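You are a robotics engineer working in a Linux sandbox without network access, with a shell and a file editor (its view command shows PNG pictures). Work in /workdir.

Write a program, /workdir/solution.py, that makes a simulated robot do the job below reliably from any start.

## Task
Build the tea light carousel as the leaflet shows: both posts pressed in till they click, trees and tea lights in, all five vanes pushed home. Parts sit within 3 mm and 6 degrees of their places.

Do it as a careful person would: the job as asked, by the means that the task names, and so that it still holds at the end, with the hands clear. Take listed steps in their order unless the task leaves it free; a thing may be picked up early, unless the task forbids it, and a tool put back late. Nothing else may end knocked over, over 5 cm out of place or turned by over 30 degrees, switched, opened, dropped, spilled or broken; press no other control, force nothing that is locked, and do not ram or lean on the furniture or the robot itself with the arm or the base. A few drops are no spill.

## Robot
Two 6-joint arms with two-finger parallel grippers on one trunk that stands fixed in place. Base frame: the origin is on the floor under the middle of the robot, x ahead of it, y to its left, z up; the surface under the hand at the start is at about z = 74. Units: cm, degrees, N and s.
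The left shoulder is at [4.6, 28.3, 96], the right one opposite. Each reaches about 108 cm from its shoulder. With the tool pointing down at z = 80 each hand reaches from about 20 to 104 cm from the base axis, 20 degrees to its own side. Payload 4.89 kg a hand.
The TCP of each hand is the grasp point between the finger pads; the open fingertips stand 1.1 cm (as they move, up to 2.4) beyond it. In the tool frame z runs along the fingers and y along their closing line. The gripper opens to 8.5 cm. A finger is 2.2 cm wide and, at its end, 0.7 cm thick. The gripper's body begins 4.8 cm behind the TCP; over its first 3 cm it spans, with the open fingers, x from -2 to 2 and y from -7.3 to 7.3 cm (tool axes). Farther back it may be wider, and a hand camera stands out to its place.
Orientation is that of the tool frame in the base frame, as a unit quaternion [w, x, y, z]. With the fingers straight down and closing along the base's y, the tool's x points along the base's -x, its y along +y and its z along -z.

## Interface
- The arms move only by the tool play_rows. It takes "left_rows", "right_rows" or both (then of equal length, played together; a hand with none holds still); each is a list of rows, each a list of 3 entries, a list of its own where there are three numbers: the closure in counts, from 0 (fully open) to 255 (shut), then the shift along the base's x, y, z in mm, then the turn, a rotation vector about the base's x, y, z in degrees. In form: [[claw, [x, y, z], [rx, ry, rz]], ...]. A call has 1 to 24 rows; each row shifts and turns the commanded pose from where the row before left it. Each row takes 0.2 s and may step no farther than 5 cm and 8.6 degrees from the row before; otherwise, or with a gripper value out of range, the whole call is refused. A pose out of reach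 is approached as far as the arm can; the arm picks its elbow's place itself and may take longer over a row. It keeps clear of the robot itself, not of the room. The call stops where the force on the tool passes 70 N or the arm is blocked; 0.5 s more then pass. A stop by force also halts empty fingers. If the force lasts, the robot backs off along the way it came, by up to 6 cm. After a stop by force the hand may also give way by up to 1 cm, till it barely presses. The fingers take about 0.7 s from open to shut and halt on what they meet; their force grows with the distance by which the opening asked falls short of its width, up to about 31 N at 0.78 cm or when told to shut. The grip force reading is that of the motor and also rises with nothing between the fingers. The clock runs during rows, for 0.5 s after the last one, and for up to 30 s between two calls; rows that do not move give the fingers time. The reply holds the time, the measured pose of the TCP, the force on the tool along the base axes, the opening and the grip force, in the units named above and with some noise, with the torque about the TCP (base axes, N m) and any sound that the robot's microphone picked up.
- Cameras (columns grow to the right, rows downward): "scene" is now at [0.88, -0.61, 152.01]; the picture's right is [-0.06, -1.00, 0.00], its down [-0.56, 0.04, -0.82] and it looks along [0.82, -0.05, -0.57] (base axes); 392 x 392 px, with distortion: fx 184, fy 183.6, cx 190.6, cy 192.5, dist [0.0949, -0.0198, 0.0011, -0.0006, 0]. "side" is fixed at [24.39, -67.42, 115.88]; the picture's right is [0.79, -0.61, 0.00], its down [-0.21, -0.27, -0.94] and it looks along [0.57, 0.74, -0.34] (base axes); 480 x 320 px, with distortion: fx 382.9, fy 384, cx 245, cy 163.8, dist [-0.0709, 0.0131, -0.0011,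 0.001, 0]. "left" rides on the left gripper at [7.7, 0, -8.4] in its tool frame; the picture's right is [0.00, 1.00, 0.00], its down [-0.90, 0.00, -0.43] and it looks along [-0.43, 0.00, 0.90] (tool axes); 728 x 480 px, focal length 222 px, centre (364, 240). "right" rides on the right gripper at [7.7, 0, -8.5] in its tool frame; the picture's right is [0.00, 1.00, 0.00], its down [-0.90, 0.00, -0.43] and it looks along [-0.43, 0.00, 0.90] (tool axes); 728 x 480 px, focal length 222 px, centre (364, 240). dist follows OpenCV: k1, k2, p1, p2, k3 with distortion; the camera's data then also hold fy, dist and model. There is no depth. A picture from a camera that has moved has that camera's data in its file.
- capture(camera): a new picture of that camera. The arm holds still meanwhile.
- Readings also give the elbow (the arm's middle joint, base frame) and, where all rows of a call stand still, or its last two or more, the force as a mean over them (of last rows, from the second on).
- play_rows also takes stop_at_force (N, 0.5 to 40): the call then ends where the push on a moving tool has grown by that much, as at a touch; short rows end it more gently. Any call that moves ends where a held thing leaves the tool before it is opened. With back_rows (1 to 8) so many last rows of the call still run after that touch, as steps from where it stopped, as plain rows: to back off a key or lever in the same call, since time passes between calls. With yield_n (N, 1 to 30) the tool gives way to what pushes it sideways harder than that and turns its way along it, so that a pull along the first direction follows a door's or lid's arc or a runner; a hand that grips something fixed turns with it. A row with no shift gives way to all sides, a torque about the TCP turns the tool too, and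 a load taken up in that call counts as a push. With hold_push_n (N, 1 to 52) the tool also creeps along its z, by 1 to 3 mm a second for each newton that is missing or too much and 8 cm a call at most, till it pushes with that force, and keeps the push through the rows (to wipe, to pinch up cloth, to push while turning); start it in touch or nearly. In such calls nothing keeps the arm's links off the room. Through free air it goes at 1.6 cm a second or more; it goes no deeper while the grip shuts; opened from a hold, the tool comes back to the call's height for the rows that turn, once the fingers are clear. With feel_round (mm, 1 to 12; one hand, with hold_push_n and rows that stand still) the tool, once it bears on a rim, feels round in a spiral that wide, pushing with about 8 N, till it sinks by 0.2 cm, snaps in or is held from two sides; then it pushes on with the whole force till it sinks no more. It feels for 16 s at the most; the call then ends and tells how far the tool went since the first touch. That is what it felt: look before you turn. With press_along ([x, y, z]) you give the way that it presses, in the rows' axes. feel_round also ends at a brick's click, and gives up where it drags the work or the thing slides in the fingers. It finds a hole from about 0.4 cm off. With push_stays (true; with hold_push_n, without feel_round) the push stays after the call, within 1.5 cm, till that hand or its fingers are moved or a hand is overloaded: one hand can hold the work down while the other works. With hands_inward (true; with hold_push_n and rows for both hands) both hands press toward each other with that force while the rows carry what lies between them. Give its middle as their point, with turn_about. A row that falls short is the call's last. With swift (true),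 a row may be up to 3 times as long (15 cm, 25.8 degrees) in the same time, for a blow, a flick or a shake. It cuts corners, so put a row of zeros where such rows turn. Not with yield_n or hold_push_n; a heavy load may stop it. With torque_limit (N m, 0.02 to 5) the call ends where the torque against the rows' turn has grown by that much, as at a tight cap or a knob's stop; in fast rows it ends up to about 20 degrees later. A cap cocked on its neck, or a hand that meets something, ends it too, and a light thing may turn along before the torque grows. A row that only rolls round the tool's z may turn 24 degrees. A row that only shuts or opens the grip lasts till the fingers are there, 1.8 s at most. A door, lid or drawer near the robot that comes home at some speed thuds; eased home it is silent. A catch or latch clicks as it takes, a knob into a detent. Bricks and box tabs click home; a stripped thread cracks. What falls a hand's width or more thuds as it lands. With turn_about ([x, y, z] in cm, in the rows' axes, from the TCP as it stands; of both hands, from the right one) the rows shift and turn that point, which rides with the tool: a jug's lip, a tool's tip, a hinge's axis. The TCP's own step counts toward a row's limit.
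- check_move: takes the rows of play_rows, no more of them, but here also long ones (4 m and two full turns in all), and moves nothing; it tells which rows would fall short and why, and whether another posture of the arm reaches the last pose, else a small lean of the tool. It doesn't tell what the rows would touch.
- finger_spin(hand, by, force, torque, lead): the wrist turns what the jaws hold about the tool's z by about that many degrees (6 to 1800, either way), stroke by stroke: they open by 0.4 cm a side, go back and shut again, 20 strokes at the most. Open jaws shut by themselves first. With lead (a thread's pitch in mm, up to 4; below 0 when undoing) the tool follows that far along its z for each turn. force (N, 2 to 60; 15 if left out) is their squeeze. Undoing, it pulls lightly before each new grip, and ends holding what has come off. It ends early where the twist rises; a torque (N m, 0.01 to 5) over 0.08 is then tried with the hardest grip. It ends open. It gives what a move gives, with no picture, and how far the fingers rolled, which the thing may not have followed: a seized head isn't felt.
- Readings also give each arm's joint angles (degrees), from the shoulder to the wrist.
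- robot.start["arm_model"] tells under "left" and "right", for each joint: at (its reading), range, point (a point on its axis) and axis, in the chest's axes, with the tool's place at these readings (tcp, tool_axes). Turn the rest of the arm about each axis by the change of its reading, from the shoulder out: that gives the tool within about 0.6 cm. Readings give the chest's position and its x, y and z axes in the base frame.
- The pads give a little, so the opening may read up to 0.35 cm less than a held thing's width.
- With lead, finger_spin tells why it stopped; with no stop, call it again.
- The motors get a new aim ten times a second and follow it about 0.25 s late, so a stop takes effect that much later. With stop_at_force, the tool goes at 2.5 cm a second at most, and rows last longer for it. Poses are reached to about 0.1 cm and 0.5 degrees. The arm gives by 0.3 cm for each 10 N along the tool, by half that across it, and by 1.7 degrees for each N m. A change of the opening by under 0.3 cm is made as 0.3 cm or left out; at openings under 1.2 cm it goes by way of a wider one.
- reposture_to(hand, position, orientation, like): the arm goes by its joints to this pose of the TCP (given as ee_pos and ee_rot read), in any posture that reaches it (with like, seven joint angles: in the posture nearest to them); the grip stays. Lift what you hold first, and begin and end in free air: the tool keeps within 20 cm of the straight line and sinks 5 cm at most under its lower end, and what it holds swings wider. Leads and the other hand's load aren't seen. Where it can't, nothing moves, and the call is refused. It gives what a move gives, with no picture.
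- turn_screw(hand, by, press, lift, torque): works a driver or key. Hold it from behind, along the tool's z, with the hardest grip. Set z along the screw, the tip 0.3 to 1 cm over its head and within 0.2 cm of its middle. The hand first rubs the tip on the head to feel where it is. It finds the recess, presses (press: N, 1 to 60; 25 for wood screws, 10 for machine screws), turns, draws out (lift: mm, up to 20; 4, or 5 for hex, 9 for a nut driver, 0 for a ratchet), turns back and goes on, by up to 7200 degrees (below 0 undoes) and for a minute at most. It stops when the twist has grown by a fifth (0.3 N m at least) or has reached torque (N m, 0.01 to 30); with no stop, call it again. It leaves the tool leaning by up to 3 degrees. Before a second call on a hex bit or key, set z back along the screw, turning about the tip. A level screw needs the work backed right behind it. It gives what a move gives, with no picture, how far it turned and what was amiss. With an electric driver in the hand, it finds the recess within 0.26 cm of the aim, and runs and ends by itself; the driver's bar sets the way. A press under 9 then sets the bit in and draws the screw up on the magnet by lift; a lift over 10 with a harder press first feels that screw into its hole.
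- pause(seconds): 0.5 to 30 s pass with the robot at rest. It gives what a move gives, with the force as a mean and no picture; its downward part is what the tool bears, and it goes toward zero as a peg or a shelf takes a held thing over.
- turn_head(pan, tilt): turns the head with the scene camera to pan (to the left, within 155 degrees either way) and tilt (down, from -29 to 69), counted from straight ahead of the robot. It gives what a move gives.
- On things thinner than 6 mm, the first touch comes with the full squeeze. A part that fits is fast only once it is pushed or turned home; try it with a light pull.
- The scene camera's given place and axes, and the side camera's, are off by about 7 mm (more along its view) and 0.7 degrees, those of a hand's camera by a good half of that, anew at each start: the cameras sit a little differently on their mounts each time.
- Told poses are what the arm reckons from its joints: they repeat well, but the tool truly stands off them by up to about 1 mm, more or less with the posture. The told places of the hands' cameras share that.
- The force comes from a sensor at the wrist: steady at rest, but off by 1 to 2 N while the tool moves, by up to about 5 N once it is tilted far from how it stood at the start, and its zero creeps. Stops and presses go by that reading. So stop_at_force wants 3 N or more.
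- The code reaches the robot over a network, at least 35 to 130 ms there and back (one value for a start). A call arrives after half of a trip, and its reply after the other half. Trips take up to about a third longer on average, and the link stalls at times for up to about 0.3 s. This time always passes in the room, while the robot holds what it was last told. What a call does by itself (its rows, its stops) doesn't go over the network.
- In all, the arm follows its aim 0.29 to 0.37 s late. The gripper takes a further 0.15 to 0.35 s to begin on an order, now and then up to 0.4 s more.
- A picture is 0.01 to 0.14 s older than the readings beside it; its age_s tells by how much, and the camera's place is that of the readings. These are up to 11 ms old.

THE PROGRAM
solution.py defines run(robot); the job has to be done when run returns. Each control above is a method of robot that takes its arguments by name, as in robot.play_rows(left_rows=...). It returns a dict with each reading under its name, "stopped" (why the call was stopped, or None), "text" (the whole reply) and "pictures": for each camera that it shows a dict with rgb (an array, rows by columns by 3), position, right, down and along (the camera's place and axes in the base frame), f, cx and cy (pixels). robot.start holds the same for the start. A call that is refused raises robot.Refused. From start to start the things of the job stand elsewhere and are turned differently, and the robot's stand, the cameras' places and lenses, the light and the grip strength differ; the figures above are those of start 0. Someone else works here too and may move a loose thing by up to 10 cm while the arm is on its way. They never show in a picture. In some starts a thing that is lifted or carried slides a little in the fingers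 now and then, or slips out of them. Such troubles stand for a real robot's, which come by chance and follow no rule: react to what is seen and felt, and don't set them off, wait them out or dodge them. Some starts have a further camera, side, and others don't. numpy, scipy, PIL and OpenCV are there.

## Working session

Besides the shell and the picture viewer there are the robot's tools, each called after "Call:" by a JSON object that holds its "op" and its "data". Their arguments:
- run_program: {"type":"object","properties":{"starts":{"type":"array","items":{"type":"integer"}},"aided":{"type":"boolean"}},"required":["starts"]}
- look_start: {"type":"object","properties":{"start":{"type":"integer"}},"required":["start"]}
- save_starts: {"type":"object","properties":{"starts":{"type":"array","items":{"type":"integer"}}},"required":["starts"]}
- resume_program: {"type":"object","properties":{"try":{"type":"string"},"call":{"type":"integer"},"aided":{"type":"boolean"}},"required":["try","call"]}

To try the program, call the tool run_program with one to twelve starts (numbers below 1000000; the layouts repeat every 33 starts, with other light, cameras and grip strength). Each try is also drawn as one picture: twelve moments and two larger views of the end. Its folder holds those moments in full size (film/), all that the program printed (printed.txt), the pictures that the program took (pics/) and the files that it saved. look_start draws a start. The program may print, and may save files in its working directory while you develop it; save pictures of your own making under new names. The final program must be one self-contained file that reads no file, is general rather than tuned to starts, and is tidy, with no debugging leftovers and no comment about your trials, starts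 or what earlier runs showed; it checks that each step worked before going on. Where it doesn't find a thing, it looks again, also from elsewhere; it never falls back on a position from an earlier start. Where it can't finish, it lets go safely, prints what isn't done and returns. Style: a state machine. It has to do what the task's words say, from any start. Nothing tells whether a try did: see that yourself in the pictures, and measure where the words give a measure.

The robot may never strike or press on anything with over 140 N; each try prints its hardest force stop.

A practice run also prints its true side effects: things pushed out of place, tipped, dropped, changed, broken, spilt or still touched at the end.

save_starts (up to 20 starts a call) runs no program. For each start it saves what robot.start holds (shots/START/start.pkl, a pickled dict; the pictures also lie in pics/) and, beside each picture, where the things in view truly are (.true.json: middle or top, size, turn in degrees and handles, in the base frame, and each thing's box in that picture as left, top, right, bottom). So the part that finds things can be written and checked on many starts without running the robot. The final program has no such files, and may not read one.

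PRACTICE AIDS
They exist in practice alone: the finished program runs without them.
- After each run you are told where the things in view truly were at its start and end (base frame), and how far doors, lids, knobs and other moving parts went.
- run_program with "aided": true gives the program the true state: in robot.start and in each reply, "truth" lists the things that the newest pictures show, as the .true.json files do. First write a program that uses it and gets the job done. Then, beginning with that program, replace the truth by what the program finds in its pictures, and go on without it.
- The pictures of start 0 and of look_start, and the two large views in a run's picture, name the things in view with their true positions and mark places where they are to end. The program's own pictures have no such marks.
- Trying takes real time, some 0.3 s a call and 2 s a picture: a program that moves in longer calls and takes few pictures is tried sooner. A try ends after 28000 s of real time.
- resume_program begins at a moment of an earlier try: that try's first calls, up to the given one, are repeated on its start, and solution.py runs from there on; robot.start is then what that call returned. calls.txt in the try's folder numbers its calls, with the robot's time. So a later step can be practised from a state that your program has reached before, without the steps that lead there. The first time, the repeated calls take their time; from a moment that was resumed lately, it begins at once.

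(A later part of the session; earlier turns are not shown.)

```bash
cd /workdir/src && wc -l *.py && cat a_head.py b_shapes.py
```

```text
   163 a_head.py
   303 b_shapes.py
   268 c_view.py
   148 d_find.py
    77 dev.py
    20 e1.py
    27 e2.py
    16 e3.py
    15 e4.py
    16 e5.py
    26 e6.py
     9 e7.py
    16 e8.py
   125 e_room.py
   210 f_arm.py
   224 g_plan.py
    24 geo.py
    18 mont.py
     6 show.py
    20 t1.py
    29 t_cal.py
    27 t_cal2.py
     9 t_cal3.py
    42 t_col.py
    15 t_find.py
    42 t_geo.py
    17 t_hub2.py
    30 t_ik.py
    12 t_ik2.py
    18 t_lay.py
    63 t_plan.py
     7 t_reach.py
    21 t_survey.py
     7 t_vane.py
    14 t_vane2.py
    19 x2.py
    29 x3.py
    27 x4.py
    42 x_lib.py
    50 x_lib2.py
   133 x_lib3.py
  2384 total
from enum import Enum, auto
from functools import cached_property

import cv2
import numpy as np
from scipy import ndimage
from scipy.spatial.transform import Rotation

UP = np.array([0.0, 0.0, 1.0])
HANDS = ("left", "right")


# --------------------------------------------------------------------------- geometry

def unit(v):
    v = np.asarray(v, float)
    return v / np.maximum(np.linalg.norm(v, axis=-1, keepdims=True), 1e-12)


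def turn(rotvec_deg):
    """Rotation matrix of a rotation vector in degrees."""
    return cv2.Rodrigues(np.radians(np.asarray(rotvec_deg, float)))[0]


def turn_of(R):
    """Rotation vector, in degrees, of a rotation matrix."""
    return np.degrees(Rotation.from_matrix(R).as_rotvec())


def frame(R=None, p=(0.0, 0.0, 0.0)):
    T = np.eye(4)
    if R is not None:
        T[:3, :3] = R
    T[:3, 3] = p
    return T


def inverse(T):
    return frame(T[:3, :3].T, -T[:3, :3].T @ T[:3, 3])


def carry(T, points):
    return np.asarray(points, float) @ T[:3, :3].T + T[:3, 3]


def shifted(T, by):
    T = T.copy()
    T[..., :3, 3] += by
    return T


def apart(A, B):
    """Distance and angle between two poses."""
    return np.linalg.norm(A[:3, 3] - B[:3, 3]), np.linalg.norm(turn_of(A[:3, :3] @ B[:3, :3].T))


def blend(A, B, share):
    R = turn(share * turn_of(B[:3, :3] @ A[:3, :3].T)) @ A[:3, :3]
    return frame(R, A[:3, 3] + share * (B[:3, 3] - A[:3, 3]))


def line(A, B, step, degrees=4.0):
    """Evenly spaced poses after A up to B."""
    distance, angle = apart(A, B)
    count = int(np.ceil(max(distance / step, angle / degrees, 1e-6)))
    return [blend(A, B, (i + 1) / count) for i in range(count)]


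def yawed(deg, p=(0.0, 0.0, 0.0)):
    return frame(turn([0, 0, deg]), p)


def angle_between(a, b):
    return float(np.degrees(np.arccos(np.clip(unit(a) @ unit(b), -1, 1))))


def heading(v):
    return float(np.degrees(np.arctan2(v[1], v[0])))


def wrap(deg, period=360.0):
    return (deg + period / 2) % period - period / 2


def swing(a, b):
    """The shortest rotation that takes direction a to direction b."""
    axis = np.cross(unit(a), unit(b))
    if np.linalg.norm(axis) < 1e-9:
        axis = np.cross(a, [0.3, 0.5, 0.8])
    return turn(unit(axis) * angle_between(a, b))


def tool_turn(yaw, pitch, roll=0.0):
    """Fingers down, leant forward by pitch toward yaw; at roll 0 the camera is underneath."""
    return turn([0, 0, yaw]) @ turn([0, -pitch, 0]) @ np.diag([-1.0, 1.0, -1.0]) @ turn([0, 0, roll])


# --------------------------------------------------------------------------- kinematics

class Kinematics:
    """Closed-form model of one arm in the posture family in which it starts.

    A posture is (swivel, shoulder, forearm, wrist pitch, wrist yaw, roll) in degrees.
    """

    def __init__(self, start, hand):
        model = start["arm_model"][hand]
        chest = frame(np.array(start["chest axes"]).T, start["chest position"])
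        real = [i for i, axis in enumerate(model["axis"]) if np.any(axis)]
        points = carry(chest, np.array(model["point"])[real])
        axes = unit(np.array(model["axis"])[real] @ chest[:3, :3].T)
        tcp = carry(chest, model["tcp"])
        across = unit(axes[1] * [1, 1, 0])
        flat = points - np.outer(points @ across, across)
        wrist = points[4] + axes[4] * ((points[5] - points[4]) @ axes[4])
        self.shoulder = np.array([points[0, 0], points[0, 1], points[1, 2]])
        self.upper = np.linalg.norm(flat[2] - flat[1])
        self.fore = np.linalg.norm(flat[3] - flat[2])
        self.link = np.linalg.norm(wrist - across * (wrist @ across) - flat[3])
        self.offset = (wrist - self.shoulder) @ across
        self.tool = np.linalg.norm(tcp - wrist)

    def solve(self, T):
        """Postures for tool poses T (..., 4, 4), and by how many cm each lies within reach."""
        z, x = T[..., :3, 2], T[..., :3, 0]
        wrist = T[..., :3, 3] - self.tool * z - self.shoulder
        rho = np.maximum(np.hypot(wrist[..., 0], wrist[..., 1]), 15.0)
        swivel = np.arctan2(wrist[..., 1], wrist[..., 0]) - np.arcsin(self.offset / rho)
        out = np.stack([np.cos(swivel), np.sin(swivel), 0 * swivel], -1)
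        across = np.cross(UP, out)
        link = unit(np.cross(z, across))
        end = wrist - self.link * link
        r, h = np.sum(end * out, -1), end[..., 2]
        span = np.hypot(r, h)
        a, b = self.upper, self.fore
        rise = np.arctan2(h, r)
        upper = rise + np.arccos(np.clip((a * a + span ** 2 - b * b) / (2 * a * span), -1, 1))
        fore = rise - np.arccos(np.clip((b * b + span ** 2 - a * a) / (2 * b * span), -1, 1))
        pitch = np.arctan2(link[..., 2], np.sum(link * out, -1))
        lean = np.arcsin(np.clip(np.sum(z * across, -1), -1, 1))
        roll = np.arctan2(np.sum(np.cross(-link, x) * z, -1), np.sum(-link * x, -1))
        q = np.degrees(np.stack([swivel, upper, fore, pitch, lean, roll], -1))
        bend = q[..., 3] - q[..., 2]
        limits = np.minimum.reduce([3 * (174.5 - np.abs(q[..., 5])), 64 - np.abs(q[..., 4]), 150 - bend, bend + 45])
        return q, np.minimum.reduce([a + b - 0.1 - span, span - 32, limits / 4])

    def place(self, q):
        """Tool poses and the points (elbow, forearm end, wrist elbow, wrist) of postures q (..., 6)."""
        swivel, upper, fore, pitch, lean, roll = np.moveaxis(np.radians(q), -1, 0)[..., None]
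        out = np.concatenate([np.cos(swivel), np.sin(swivel), 0 * swivel], -1)
        across = np.cross(UP, out)
        elbow = self.shoulder + self.upper * (np.cos(upper) * out + np.sin(upper) * UP)
        end = elbow + self.fore * (np.cos(fore) * out + np.sin(fore) * UP)
        link = np.cos(pitch) * out + np.sin(pitch) * UP
        corner = end + self.offset * across
        wrist = corner + self.link * link
        z = np.cos(lean) * np.cross(across, link) + np.sin(lean) * across
        x = -np.cos(roll) * link - np.sin(roll) * np.cross(z, link)
        T = np.zeros(np.shape(q)[:-1] + (4, 4))
        T[..., :3, :] = np.stack([x, np.cross(z, x), z, wrist + self.tool * z], -1)
        T[..., 3, 3] = 1
        return T, np.stack([elbow, end, corner, wrist], -2)


# --------------------------------------------------------------------------- shapes

OUTLINE, CREASE, HOLE, PAINT = range(4)
WOOD, WHITE, RED, GREEN, YELLOW, BROWN, BLUE, DULL, UNSEEN = range(9)


class Shape:
    """A rigid thing: edges that a camera can find, solids that hide them, and blocks to keep clear of.

    Each edge sample holds its point, tangent, the normals of its two faces, the way out of the
    material, and its kind.
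    """

    def __init__(self, spacing=0.18):
        self.spacing = spacing
        self.edges = np.zeros((0, 16))
        self.cones = []
        self.lathes = []
        self.prisms = []
        self.blocks = np.zeros((0, 7))
        self.reach = 0.0

    def add(self, points, tangents, normal_a, normal_b, outward, kind):
        columns = np.broadcast_arrays(points, unit(tangents), normal_a, normal_b, unit(outward))
        self.edges = np.vstack([self.edges, np.hstack(columns + (np.full((len(points), 1), kind),))])
        self.reach = max(self.reach, 2 * np.linalg.norm(points, axis=1).max())

    def ring(self, centre, radius, normal_a, normal_b, kind):
        """A level circle; the normals are given as (radial, up)."""
        phi = np.linspace(0, 2 * np.pi, max(24, int(2 * np.pi * radius / self.spacing)), endpoint=False)
        out = np.stack([np.cos(phi), np.sin(phi), 0 * phi], 1)
        a, b = (n[0] * out + n[1] * UP for n in (normal_a, normal_b))
        self.add(np.asarray(centre) + radius * out, np.cross(UP, out), a, b, -out if kind == HOLE else a + b, kind)
        return self

    def hole(self, centre, radius, facing=1):
        return self.ring(centre, radius, (0, facing), (0, facing), HOLE)

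    def line(self, a, b, normal_a, normal_b, outward, kind):
        a, b = np.asarray(a, float), np.asarray(b, float)
        count = max(1, int(round(np.linalg.norm(b - a) / self.spacing)))
        self.add(a + np.outer((np.arange(count) + 0.5) / count, b - a), b - a, normal_a, normal_b, outward, kind)
        return self

    def lathe(self, profile, at=(0.0, 0.0), creases=(), plain=()):
        """A turned solid with the given (radius, height) profile, listed from the bottom up."""
        profile = np.array([(0, profile[0][1])] + list(profile) + [(0, profile[-1][1])], float)
        steps = np.diff(profile, axis=0)
        normals = unit(np.stack([steps[:, 1], -steps[:, 0]], 1))
        for i, (radius, z) in enumerate(profile[1:-1]):
            convex = steps[i, 0] * steps[i + 1, 1] - steps[i, 1] * steps[i + 1, 0] > 0
            if radius > 0.1 and i not in plain and (convex or i in creases):
                self.ring((*at, z), radius, normals[i], normals[i + 1], CREASE if i in creases else OUTLINE)
        for a, b, normal in zip(profile[:-1], profile[1:], normals):
            if b[1] - a[1] > 0.15:
                count = max(1, int(round(np.linalg.norm(b - a) / self.spacing)))
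                for s in (np.arange(count) + 0.5) / count:
                    self.cones.append((*at, *(a + s * (b - a)), *normal))
        self.lathes.append((np.array(at), profile[1:-1, 1] + 1e-6 * np.arange(len(profile) - 2), profile[1:-1, 0]))
        self.reach = max(self.reach, 2 * (np.linalg.norm(profile, axis=1).max() + np.linalg.norm(at)))
        return self

    def prism(self, corners, bottom, top, top_kind=OUTLINE):
        """An upright solid over a polygon that is listed counter-clockwise."""
        corners = np.array(corners, float)
        for a, b in zip(corners, np.roll(corners, -1, 0)):
            side = unit([b[1] - a[1], a[0] - b[0], 0])
            self.line((*a, top), (*b, top), side, UP, side + UP, top_kind)
            self.line((*a, bottom), (*b, bottom), side, -UP, side - UP, OUTLINE)
        self.prisms.append((corners, bottom, top))
        return self

    def block(self, bottom, top, radius=0.0, half=(0.0, 0.0), at=(0.0, 0.0)):
        """An upright box with rounded corners; with no half sizes, a cylinder."""
        self.blocks = np.vstack([self.blocks, [*at, (bottom + top) / 2, *half, (top - bottom) / 2, radius]])
        return self

    def distance(self, points):
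        """Signed distance of points from the blocks."""
        gap = np.abs(points[..., None, :] - self.blocks[:, :3]) - self.blocks[:, 3:6]
        side = np.hypot(np.maximum(gap[..., 0], 0), np.maximum(gap[..., 1], 0)) - self.blocks[:, 6]
        side += np.minimum(np.maximum(gap[..., 0], gap[..., 1]), 0)
        outside = np.hypot(np.maximum(side, 0), np.maximum(gap[..., 2], 0))
        return (outside + np.minimum(np.maximum(side, gap[..., 2]), 0)).min(-1)

    @cached_property
    def balls(self):
        """Balls (x, y, z, radius) that together stand for the blocks."""
        balls = []
        for x, y, z, hx, hy, hz, radius in self.blocks:
            r = min(max(radius, min(hx, hy)), hz, 1.0)
            spans = [np.linspace(-h, h, 1 + int(np.ceil(2 * h / 0.9))) for h in np.maximum([hx + radius - r, hy + radius - r, hz - r], 0)]
            if radius > r:
                phi = np.linspace(0, 2 * np.pi, int(6 * radius) + 4, endpoint=False)
                spots = [(k * (radius - r) * np.cos(a), k * (radius - r) * np.sin(a)) for a in phi for k in (1, 0.5)[:1 + (radius > 2.2)]]
            else:
                spots = [(a, b) for a in spans[0] for b in spans[1]]
            balls += [(x + a, y + b, z + c, r) for a, b in spots for c in spans[2]]
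        return np.array(balls)

    def contains(self, points, skin=0.03):
        x, y, z = np.moveaxis(points, -1, 0)
        inside = np.zeros(x.shape, bool)
        for at, heights, radii in self.lathes:
            level = (z > heights[0] + skin) & (z < heights[-1] - skin)
            inside[level] |= np.hypot(x[level] - at[0], y[level] - at[1]) < np.interp(z[level], heights, radii) - skin
        for corners, bottom, top in self.prisms:
            level = (z > bottom + skin) & (z < top - skin)
            u, v = x[level], y[level]
            odd = np.zeros(u.shape, bool)
            for a, b in zip(corners, np.roll(corners, -1, 0)):
                if a[1] != b[1]:
                    odd ^= ((a[1] > v) != (b[1] > v)) & (u < a[0] + (v - a[1]) * (b[0] - a[0]) / (b[1] - a[1]))
            inside[level] |= odd
        return inside

    def seen_from(self, eye):
        """Points, tangents, outward directions and kinds of the edges in sight of eye."""
        e = self.edges
        sight = unit(eye - e[:, :3])
        a, b, kind = np.sum(e[:, 6:9] * sight, 1), np.sum(e[:, 9:12] * sight, 1), e[:, 15]
        contour = (a > 0) != (b > 0)
        keep = np.where(kind >= HOLE, a > 0.25, contour | ((kind == CREASE) & (np.minimum(a, b) > 0)))
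        found = [np.column_stack([e[:, :6], e[:, 12:15], np.where(contour & (kind == CREASE), OUTLINE, kind)])[keep]]
        if self.cones:
            x, y, radius, z, n_out, n_up = np.array(self.cones).T
            cosine = (radius - n_up * (eye[2] - z) / n_out) / np.maximum(np.hypot(eye[0] - x, eye[1] - y), 1e-6)
            for sign in (-1, 1):
                phi = np.arctan2(eye[1] - y, eye[0] - x) + sign * np.arccos(np.clip(cosine, -1, 1))
                c, s = np.cos(phi), np.sin(phi)
                found.append(np.column_stack([x + radius * c, y + radius * s, z, -n_up * c, -n_up * s, n_out,
                                              n_out * c, n_out * s, n_up, 0 * z + OUTLINE])[np.abs(cosine) < 0.95])
        found = np.vstack(found)
        steps = 0.12 * 1.12 ** np.arange(44)
        rays = found[:, None, :3] + steps[steps < self.reach, None] * unit(eye - found[:, :3])[:, None]
        found = found[~self.contains(rays).any(1)]
        return found[:, :3], found[:, 3:6], found[:, 6:9], found[:, 9].astype(int)


# Sizes of the kit, in cm. A part's origin lies on its axis, at its lowest point unless noted.
MAT_HALF = np.array([16.0, 36.0])
BOARD_RIM = 1.0            # bare wood round the mat
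MAT_RISE = 0.87            # the board's mat above the table
RACK_RISE = 1.35           # the brown racks above the mat
BASE_RISE = 2.0            # the base's top above the mat
POST_SPAN, CUP_SPAN, TREE_SPAN = 7.2, 6.9, 2.9
BEARING_TOP, CUP_RIM = 1.0, 0.4
PIN, DISC, BOSS = 0.9, 0.77, 2.27
TREE_PEG, POST_PEG, POST_SHOULDER, POST_LENGTH = 0.7, 1.2, 12.2, 13.4
BRIDGE_THICKNESS = 1.0
SPINDLE_LENGTH, SPINDLE_FOOT = 15.0, 1.81
HUB_RADIUS, HUB_HEIGHT, HUB_BORE = 2.6, 2.0, 1.3
SLOT_HEIGHT, SLOT_SLANT = 1.0, 30.0
TAB = 1.45


def base_shape():
    """Origin in the middle of the top face; x runs through the cups and y through the post holes."""
    shape = Shape(0.08).lathe([(0.89, 0), (0.89, BEARING_TOP)], creases=(1,)).hole((0, 0, BEARING_TOP), 0.3)
    shape.block(-BASE_RISE, 0, 9.3).block(0, BEARING_TOP, 0.9)
    for sign in (-1, 1):
        shape.spacing = 0.08
        shape.hole((0, sign * POST_SPAN, 0), 0.485)
        shape.spacing = 0.4
        shape.lathe([(2.09, 0), (2.09, CUP_RIM)], at=(sign * CUP_SPAN, 0)).block(0, CUP_RIM, 2.1, at=(sign * CUP_SPAN, 0))
    return shape


def turntable_shape():
    """Origin in the middle of the disc's underside; x runs through the trees' holes."""
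    shape = Shape(0.2).lathe([(0.25, -PIN), (0.25, 0), (4.19, 0), (4.19, DISC - 0.06), (4.13, DISC)], plain=(0,))
    shape.spacing = 0.1
    shape.lathe([(1.075, DISC), (1.075, BOSS)], creases=(0, 1)).hole((0, 0, BOSS), 0.5)
    shape.hole((TREE_SPAN, 0, DISC), 0.385).hole((-TREE_SPAN, 0, DISC), 0.385)
    return shape.block(-PIN, 0, 0.25).block(0, DISC, 4.2).block(DISC, BOSS, 1.08)


def tree_shape():
    shape = Shape(0.1).lathe([(0.35, 0), (0.35, TREE_PEG), (1.08, TREE_PEG), (1.08, 1.63), (0.82, 1.92), (0.95, 2.07),
                              (0.78, 3.0), (0.62, 3.25), (0.67, 3.4), (0.56, 3.95), (0.03, 5.19)])
    return shape.block(0, TREE_PEG, 0.35).block(TREE_PEG, 2.4, 1.08).block(2.4, 4.0, 0.85).block(4.0, 5.2, 0.5)


def light_shape():
    """The cup mirrors its surroundings, so only its rim and the wax are looked for."""
    shape = Shape(0.12).ring((0, 0, 1.5), 1.9, (0, 1), (0, 1), PAINT)
    return shape.block(0, 1.55, 1.9).block(1.55, 2.2, 0.1)


def post_shape():
    shape = Shape(0.15).lathe([(0.35, 0), (0.45, 0.12), (0.45, POST_PEG), (0.87, POST_PEG), (0.87, 2.05), (0.6, 2.5),
                               (0.69, 2.8), (0.69, 11.2), (0.6, 11.4), (0.78, 11.9), (0.78, POST_SHOULDER),
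                               (0.47, POST_SHOULDER), (0.47, 13.1), (0.3, POST_LENGTH)])
    return shape.block(0, POST_LENGTH, 0.47).block(POST_PEG, 2.4, 0.88).block(2.4, POST_SHOULDER, 0.76)


def bridge_shape():
    """x runs along the bar."""
    shape = Shape(0.2).prism([(-8.7, -1.3), (8.7, -1.3), (8.7, 1.3), (-8.7, 1.3)], 0, BRIDGE_THICKNESS)
    shape.spacing = 0.08
    for x, radius in ((-POST_SPAN, 0.5), (0, 0.58), (POST_SPAN, 0.5)):
        shape.hole((x, 0, BRIDGE_THICKNESS), radius)
    return shape.block(0, BRIDGE_THICKNESS, half=(8.7, 1.3))


def spindle_shape():
    top = SPINDLE_LENGTH
    return Shape(0.15).lathe([(0.38, 0), (0.48, 0.12), (0.48, top - 0.12), (0.38, top)]).block(0, top, 0.5)


END_FOR_END = frame(turn([180, 0, 0]), SPINDLE_LENGTH * UP)


def slot_frame(index):
    """A slot's mouth in the hub's frame: x points outward and z is the normal of the vane that it takes."""
    return yawed(72 * index) @ frame(turn([SLOT_SLANT, 0, 0]), (HUB_RADIUS, 0, SLOT_HEIGHT))


def hub_shape():
    r, h = HUB_RADIUS, HUB_HEIGHT
    shape = Shape(0.16).lathe([(r - 0.09, 0), (r, 0.09), (r, h - 0.09), (r - 0.09, h)]).block(0, h, r)
    corners = np.array([(-0.62, -0.16), (0.62, -0.16), (0.62, 0.16), (-0.62, 0.16)])
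    for index in range(5):
        slot = slot_frame(index)
        for a, b in zip(corners, np.roll(corners, -1, 0)):
            count = int(np.linalg.norm(b - a) / 0.07)
            flat = a + np.outer((np.arange(count) + 0.5) / count, b - a)
            points = carry(slot, np.column_stack([0 * flat[:, 0], flat]))
            points -= np.outer(r - np.sqrt(2 * r * r - np.sum(points[:, :2] ** 2, 1)), slot[:3, 0])
            normal = unit(points * [1, 1, 0])
            inward = slot[:3, :3] @ [0, a[1] - b[1], b[0] - a[0]]
            shape.add(points, np.gradient(points, axis=0), normal, normal, inward, HOLE)
    return shape


def vane_shape():
    """Origin in the middle of the tab's end; x runs along the blade."""
    half = [(0, 0.47), (0.2, 0.6), (TAB, 0.6), (TAB, 0.93), (TAB + 0.25, 1.18), (4.47, 1.8), (7.95, 1.79), (8.2, 1.59)]
    shape = Shape(0.12).prism([(x, -y) for x, y in half] + half[::-1], -0.15, 0.15)
    shape.line((6.6, -1.5, 0.15), (6.6, 1.5, 0.15), UP, UP, (1, 0, 0), PAINT)
    shape.block(-0.15, 0.15, half=(0.75, 0.6), at=(0.75, 0)).block(-0.15, 0.15, half=(0.75, 1.4), at=(2.2, 0))
    return shape.block(-0.15, 0.15, half=(2.62, 1.8), at=(5.58, 0))


SHAPES = {"board": Shape().block(-MAT_RISE, 0, half=MAT_HALF + BOARD_RIM),
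          "base": base_shape(), "turntable": turntable_shape(), "tree": tree_shape(), "light": light_shape(),
          "post": post_shape(), "bridge": bridge_shape(), "spindle": spindle_shape(), "hub": hub_shape(),
          "vane": vane_shape()}


# --------------------------------------------------------------------------- the gripper

PAD_HALF = 1.1


def fingertip(width):
    """How far the fingertips stand beyond the TCP."""
    return np.sqrt(5.75 ** 2 - (width / 2 - 0.57) ** 2) - 3.32


def gripper_bars(width):
    """One half of the gripper as bars: two (y, z) ends, half the width along x and half the thickness."""
    y, tip = width / 2, fingertip(width)
    knuckle = (5.4 + 0.1 * width, -6.1 - 0.3 * width)
    return [((y + 0.37, tip), (y + 0.37, tip - 3.8), PAD_HALF, 0.37),
            ((y + 0.55, tip - 1.0), (y + 1.15, tip - 4.6), 1.0, 0.45),
            ((y + 0.3, tip - 4.5), (y + 3.1, tip - 5.2), 1.0, 0.65),
            ((y + 0.9, tip - 3.9), (1.32, -7.75), 1.9, 0.65),
            ((y + 2.4, tip - 4.5), knuckle, 1.4, 0.75),
            ((1.3, -5.1), (1.3, -9.0), 1.8, 1.3)]


def gripper_balls(width):
    """Balls (x, y, z, radius) in the tool frame that stand for the hand with its camera; the pads' corners come first."""
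    balls = [(x, side * (width / 2 + y), fingertip(width), 0) for x in (-PAD_HALF, PAD_HALF) for y in (0, 0.72) for side in (-1, 1)]
    for a, b, half, thick in gripper_bars(width):
        a, b = np.array(a), np.array(b)
        a = a + unit(b - a) * min(thick, 0.6)
        for s in np.linspace(0, 1, 1 + int(np.linalg.norm(b - a) / (1.9 * thick))):
            y, z = a + s * (b - a)
            for x in np.linspace(-1, 1, 2 + (half > 2.2 * thick)) * (half - 0.8 * thick):
                balls += [(x, y, z, thick), (x, -y, z, thick)]
    balls += [(0, 0, z, 4.0) for z in (-11.0, -13.5, -16.0, -18.5)] + [(0, 0, -21.0, 4.3), (0, 0, -24.5, 5.2)]
    balls += [(0, y, -8.6, 2.0) for y in (-3.8, 3.8)] + [(5.4, 0, -11.0, 1.4), (-4.0, 0, -11.5, 1.2)]
    balls += [(8.25 + 0.9 * x, y, -9.55 + 0.43 * x, 1.55) for x in (-1.0, 1.0) for y in (-1.0, 1.0)]
    return np.array(balls)


def behind_gripper(eye, points, width, margin=0.12):
    """Which points the gripper hides from eye, all in the tool frame."""
    hidden = np.zeros(len(points), bool)
    for a, b, half, thick in gripper_bars(width):
        for side in (-1, 1):
            a3, b3 = np.array([0, side * a[0], a[1]]), np.array([0, side * b[0], b[1]])
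            along = unit(b3 - a3)
            axes = np.array([[1, 0, 0], np.cross(along, [1, 0, 0]), along])
            size = np.array([half, thick, np.linalg.norm(b3 - a3) / 2]) + margin
            start, way = axes @ (eye - (a3 + b3) / 2), (points - eye) @ axes.T + 1e-9
            enter, leave = (-np.sign(way) * size - start) / way, (np.sign(way) * size - start) / way
            hidden |= enter.max(1) < np.minimum(leave.min(1), 1)
    return hidden
```

```bash
cd /workdir/src && cat c_view.py
```

```text
# --------------------------------------------------------------------------- pictures and fitting

MOUNT = frame(turn([0, -25.5, 0]) @ turn([0, 0, 90]), (7.68, -0.01, -8.39))
MAT_COLOUR = np.log([90.0, 120.0, 165.0])


def log_colours(rgb):
    return np.log(cv2.GaussianBlur(rgb.astype(np.float32), (0, 0), 0.7) + 6)


def bluish(logs):
    return (logs[..., 2] - logs[..., 0] > 0.3) & (logs[..., 2] - logs[..., 1] > 0.08)


class Eye:
    """What is known about one hand's camera: its pose in the tool frame and its colour cast."""

    def __init__(self):
        self.mount = MOUNT.copy()
        self.cast = np.zeros(3)

    def balance(self, views):
        """Takes the colour cast from the blue mat."""
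        logs = np.concatenate([log_colours(view.rgb)[::3, ::3] for view in views])
        mat = logs[bluish(logs) & (logs[..., 2] > 4.3)]
        if len(mat) > 500:
            self.cast = np.median(mat, 0) - MAT_COLOUR


class View:
    """One picture of a hand camera."""

    def __init__(self, picture, eye, width):
        camera = frame(np.column_stack([picture[axis] for axis in ("right", "down", "along")]), picture["position"])
        self.eye, self.tool, self.width = eye, camera @ inverse(MOUNT), width
        self.f, self.centre = picture["f"], np.array([picture["cx"], picture["cy"]]) - 0.5
        self.rgb = picture["rgb"].astype(np.float32)

    @cached_property
    def paints(self):
        """Each pixel's colour class."""
        red, green, blue = np.moveaxis(log_colours(self.rgb) - self.eye.cast, -1, 0)
        a, b = red - green, blue - green
        rules = {BLUE: (b - a > 0.36) & (b > 0.14),
                 GREEN: (a < -0.17) & (b < -0.04),
                 RED: (a > 0.22) & (b > -0.35 * a),
                 YELLOW: (b < -0.3) & (b < -0.12 - 2.3 * a),
                 BROWN: (a > 0.11 - 0.5 * b) & (a > 0.13),
                 WOOD: (b - a < -0.055) & (green > 4.1),
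                 WHITE: green > 4.9}
        paints = np.select(list(rules.values()), list(rules), DULL).astype(np.uint8)
        rows, columns = np.mgrid[0:paints.shape[0]:4, 0:paints.shape[1]:4] + 1.5
        far = self.pose[:3, 3] + 30 * self.rays(np.column_stack([columns.ravel(), rows.ravel()]))
        hidden = ~self.shows(far).reshape(rows.shape)
        paints[np.kron(hidden, np.ones((4, 4), bool))[:paints.shape[0], :paints.shape[1]]] = UNSEEN
        return paints

    @property
    def pose(self):
        return self.tool @ self.eye.mount

    def project(self, points):
        local = carry(inverse(self.pose), points)
        return self.centre + self.f * local[..., :2] / np.maximum(local[..., 2:], 1e-3)

    def rays(self, pixels):
        flat = (np.asarray(pixels, float) - self.centre) / self.f
        return unit(np.concatenate([flat, np.ones_like(flat[..., :1])], -1) @ self.pose[:3, :3].T)

    def at_height(self, pixels, z):
        rays, origin = self.rays(pixels), self.pose[:3, 3]
        return origin + rays * ((z - origin[2]) / np.minimum(rays[..., 2:], -1e-3))

    def frames(self, pixels, border=3):
        size = np.array(self.rgb.shape[1::-1])
        return np.all((pixels >= border) & (pixels < size - border), -1)

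    def shows(self, points):
        """Which points lie in the picture and are not behind the fingers."""
        hidden = behind_gripper(self.eye.mount[:3, 3], carry(inverse(self.tool), points), self.width)
        return self.frames(self.project(points)) & ~hidden

    def colours(self, pixels):
        pixels = pixels.astype(np.float32)
        return cv2.remap(self.rgb, pixels[..., 0], pixels[..., 1], cv2.INTER_CUBIC, borderMode=cv2.BORDER_REPLICATE)


class Match:
    """The picture's edges that lie across the edges of a posed shape."""

    def __init__(self, shape, pose, view, span, others=()):
        self.view = view
        points, tangents, outward, kinds = shape.seen_from(carry(inverse(pose), view.pose[:3, 3]))
        world = carry(pose, points)
        pixels = view.project(world)
        along = view.project(carry(pose, points + 0.01 * tangents)) - pixels
        keep = view.shows(world) & (np.linalg.norm(along, axis=1) > 0.02)
        for other in others:
            keep[keep] = ~other.hides(view.pose[:3, 3], world[keep])
        self.points, self.kinds, pixels, along = points[keep], kinds[keep], pixels[keep], unit(along[keep])
        self.count = len(pixels)
        if not self.count:
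            return
        across = along[:, ::-1] * [1, -1]
        out = view.project(carry(pose, self.points + 0.01 * outward[keep])) - pixels
        self.across = across * np.where(np.sum(across * out, 1) < 0, -1, 1)[:, None]
        self.pixels = pixels
        offsets = np.arange(-round(2 * span) - 5, round(2 * span) + 6) * 0.5
        line = pixels[:, None] + offsets[None, :, None] * self.across[:, None]
        profile = np.maximum(sum(view.colours(line + s * along[:, None]) for s in (-0.8, 0.0, 0.8)) / 3, 0)
        slope = np.linalg.norm(ndimage.gaussian_filter1d(profile, 1.0, axis=1, order=1), axis=2)
        before, here, after = slope[:, 4:-6], slope[:, 5:-5], slope[:, 6:-4]
        peak = (here > before) & (here >= after)
        self.offsets = offsets[5:-5] + 0.25 * (before - after) / np.minimum(before - 2 * here + after, -1e-6) * peak
        inner, outer = (profile[:, :-10] + profile[:, 2:-8]) / 2, (profile[:, 8:-2] + profile[:, 10:]) / 2
        light_in, light_out = inner.sum(2) + 40, outer.sum(2) + 40
        tint = np.linalg.norm((inner + 13) / light_in[..., None] - (outer + 13) / light_out[..., None], axis=2)
        step = np.log(light_out / light_in)
        kind = self.kinds[:, None]
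        strength = np.where(kind == HOLE, 1.6 * np.maximum(-step, 0) + 2 * tint * (step < 0),
                            6 * tint + np.where(kind == CREASE, 1.2, 0.5) * np.abs(step))
        sharp = np.clip(here / (0.1 * np.linalg.norm(outer - inner, axis=2) + 1), 0, 1) ** 2
        self.strength = peak * sharp * np.tanh(strength) ** 2 * view.frames(line[:, 5:-5], 1)

    def residuals(self, pose, sigma):
        """For each sample: how far its likeliest edge lies, the weight of that, and the sample in camera axes."""
        world = carry(pose, self.points)
        gaps = self.offsets - np.sum((self.view.project(world) - self.pixels) * self.across, 1)[:, None]
        likely = self.strength * np.exp(-0.5 * (gaps / sigma) ** 2)
        best = likely.argmax(1)[:, None]
        weight = np.take_along_axis(likely, best, 1)[:, 0]
        local = carry(inverse(self.view.pose), world)
        slope = np.column_stack([self.across, -np.sum(self.across * local[:, :2], 1) / local[:, 2]])
        return np.take_along_axis(gaps, best, 1)[:, 0], weight / (weight + 0.08), local, slope * self.view.f / local[:, 2:]


class Thing:
    """A shape at a pose."""

    def __init__(self, kind, pose):
        self.kind, self.pose, self.shape = kind, pose, SHAPES[kind]
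        low = (self.shape.blocks[:, :3] - self.shape.blocks[:, 3:6] - self.shape.blocks[:, 6:] * [1, 1, 0]).min(0)
        high = (self.shape.blocks[:, :3] + self.shape.blocks[:, 3:6] + self.shape.blocks[:, 6:] * [1, 1, 0]).max(0)
        self.centre, self.half = (low + high) / 2, (high - low) / 2

    @property
    def middle(self):
        return carry(self.pose, self.centre)

    @property
    def tilt(self):
        return angle_between(self.pose[:3, 2], UP)

    def clearance(self, points, radii=0.0, cap=4.0):
        """Distance of balls from this thing, up to cap."""
        local = carry(inverse(self.pose), points)
        radii = np.broadcast_to(radii, local.shape[:-1])
        near = (np.abs(local - self.centre) - self.half).max(-1) < cap + radii
        gaps = np.full(near.shape, cap)
        gaps[near] = np.minimum(self.shape.distance(local[near]) - radii[near], cap)
        return gaps

    def hides(self, eye, points):
        """Which points this thing hides from eye."""
        sight = unit(eye - points)
        radius = np.linalg.norm(self.half)
        depth = np.sum((self.middle - points) * sight, 1)
        hidden = (np.linalg.norm(self.middle - points - depth[:, None] * sight, axis=1) < radius) & (depth > -radius)
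        steps = np.maximum(depth[hidden, None] + np.arange(-radius, radius, 0.2), 0.15)
        rays = points[hidden, None] + steps[..., None] * sight[hidden, None]
        hidden[hidden] = (self.clearance(rays, cap=0.2) < 0.02).any(1)
        return hidden


class Group:
    """Things that are fitted as one shape; their poses are given in the group's frame."""

    def __init__(self, members):
        self.members = members

    def seen_from(self, eye):
        found = []
        for thing in self.members:
            points, tangents, outward, kinds = thing.shape.seen_from(carry(inverse(thing.pose), eye))
            points, R = carry(thing.pose, points), thing.pose[:3, :3]
            keep = np.ones(len(points), bool)
            for other in self.members:
                if other is not thing:
                    keep[keep] = ~other.hides(eye, points[keep])
            found.append((points[keep], tangents[keep] @ R.T, outward[keep] @ R.T, kinds[keep]))
        return [np.concatenate(column) for column in zip(*found)]


FINE = (2.0, 1.3, 0.9, 0.7)
WIDE = (6.0, 4.0, 3.0) + FINE
PIXEL_NOISE = 1.5


def nudged(pose, step):
    """The pose shifted by step[:3] and turned about its origin by step[3:]."""
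    return frame(turn(step[3:6]) @ pose[:3, :3], pose[:3, 3] + step[:3])


def leeway(shift, tilt, spin=None, axes=None):
    """How far a pose may be off, in cm and degrees along the given axes, as an information matrix."""
    sigmas = np.concatenate([np.broadcast_to(shift, 3), np.broadcast_to(tilt, 2), [np.max(tilt) if spin is None else spin]])
    both = np.kron(np.eye(2), np.eye(3) if axes is None else axes[:3, :3])
    return both @ np.diag(sigmas ** -2.0) @ both.T


def equations(match, pose, sigma):
    """Weighted pixel gaps, and their slopes by the pose and by the camera's mount."""
    gaps, weights, local, slope = match.residuals(pose, sigma)
    root = np.sqrt(weights) / max(PIXEL_NOISE, sigma)
    world = slope @ match.view.pose[:3, :3].T
    by_pose = np.hstack([world, np.radians(np.cross(match.points @ pose[:3, :3].T, world))])
    by_mount = -np.hstack([slope, np.radians(np.cross(local, slope))])
    return gaps * root, by_pose * root[:, None], by_mount * root[:, None]


def fit(shape, guess, views, prior, sigmas=FINE, others=()):
    """The pose near guess at which the shape's edges best meet those in the views, and the share that does."""
    pose = guess
    for sigma in sigmas:
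        matches = [m for m in (Match(shape, pose, view, 2.5 * sigma + 1, others) for view in views) if m.count]
        if not matches:
            return pose, 0.0
        for _ in range(3):
            off = np.concatenate([guess[:3, 3] - pose[:3, 3], turn_of(guess[:3, :3] @ pose[:3, :3].T)])
            normal, pull = prior.copy(), prior @ off
            for match in matches:
                gaps, slopes, _ = equations(match, pose, sigma)
                normal += slopes.T @ slopes
                pull += slopes.T @ gaps
            pose = nudged(pose, np.linalg.solve(normal, pull))
    weights = np.concatenate([match.residuals(pose, 0.7)[1] for match in matches])
    return pose, float(weights.sum() / max(len(weights), 25))


def calibrate(eye, things, views):
    """Finds the camera's mount, together with the poses of level things, from views with different turns."""
    first, guesses = eye.mount.copy(), [thing.pose for thing in things]
    size = 6 * (len(things) + 1)
    for sigma in (7.0, 5.0, 4.0, 3.0, 2.0, 1.5, 1.0, 0.8):
        matches = [(i, Match(thing.shape, thing.pose, view, 2.5 * sigma + 1)) for i, thing in enumerate(things) for view in views]
        for _ in range(3):
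            normal, pull = np.zeros((size, size)), np.zeros(size)
            back = inverse(eye.mount) @ first
            offs = [np.concatenate([back[:3, 3], turn_of(back[:3, :3])])]
            offs += [np.concatenate([g[:3, 3] - t.pose[:3, 3], turn_of(g[:3, :3] @ t.pose[:3, :3].T)]) for g, t in zip(guesses, things)]
            for k, off in enumerate(offs):
                prior = leeway(1.0, 0.03, 3.0) if k else leeway(0.6, 0.6)
                normal[6 * k:6 * k + 6, 6 * k:6 * k + 6] = prior
                pull[6 * k:6 * k + 6] = prior @ off
            for i, match in matches:
                if match.count:
                    gaps, by_pose, by_mount = equations(match, things[i].pose, sigma)
                    slopes = np.zeros((len(gaps), size))
                    slopes[:, :6], slopes[:, 6 * i + 6:6 * i + 12] = by_mount, by_pose
                    normal += slopes.T @ slopes
                    pull += slopes.T @ gaps
            step = np.linalg.solve(normal, pull).reshape(-1, 6)
            eye.mount = eye.mount @ frame(turn(step[0, 3:]), step[0, :3])
            for thing, change in zip(things, step[1:]):
                thing.pose = nudged(thing.pose, change)
    return min(np.mean(match.residuals(things[0].pose, 0.7)[1]) if match.count else 0.0 for i, match in matches if i == 0)
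```

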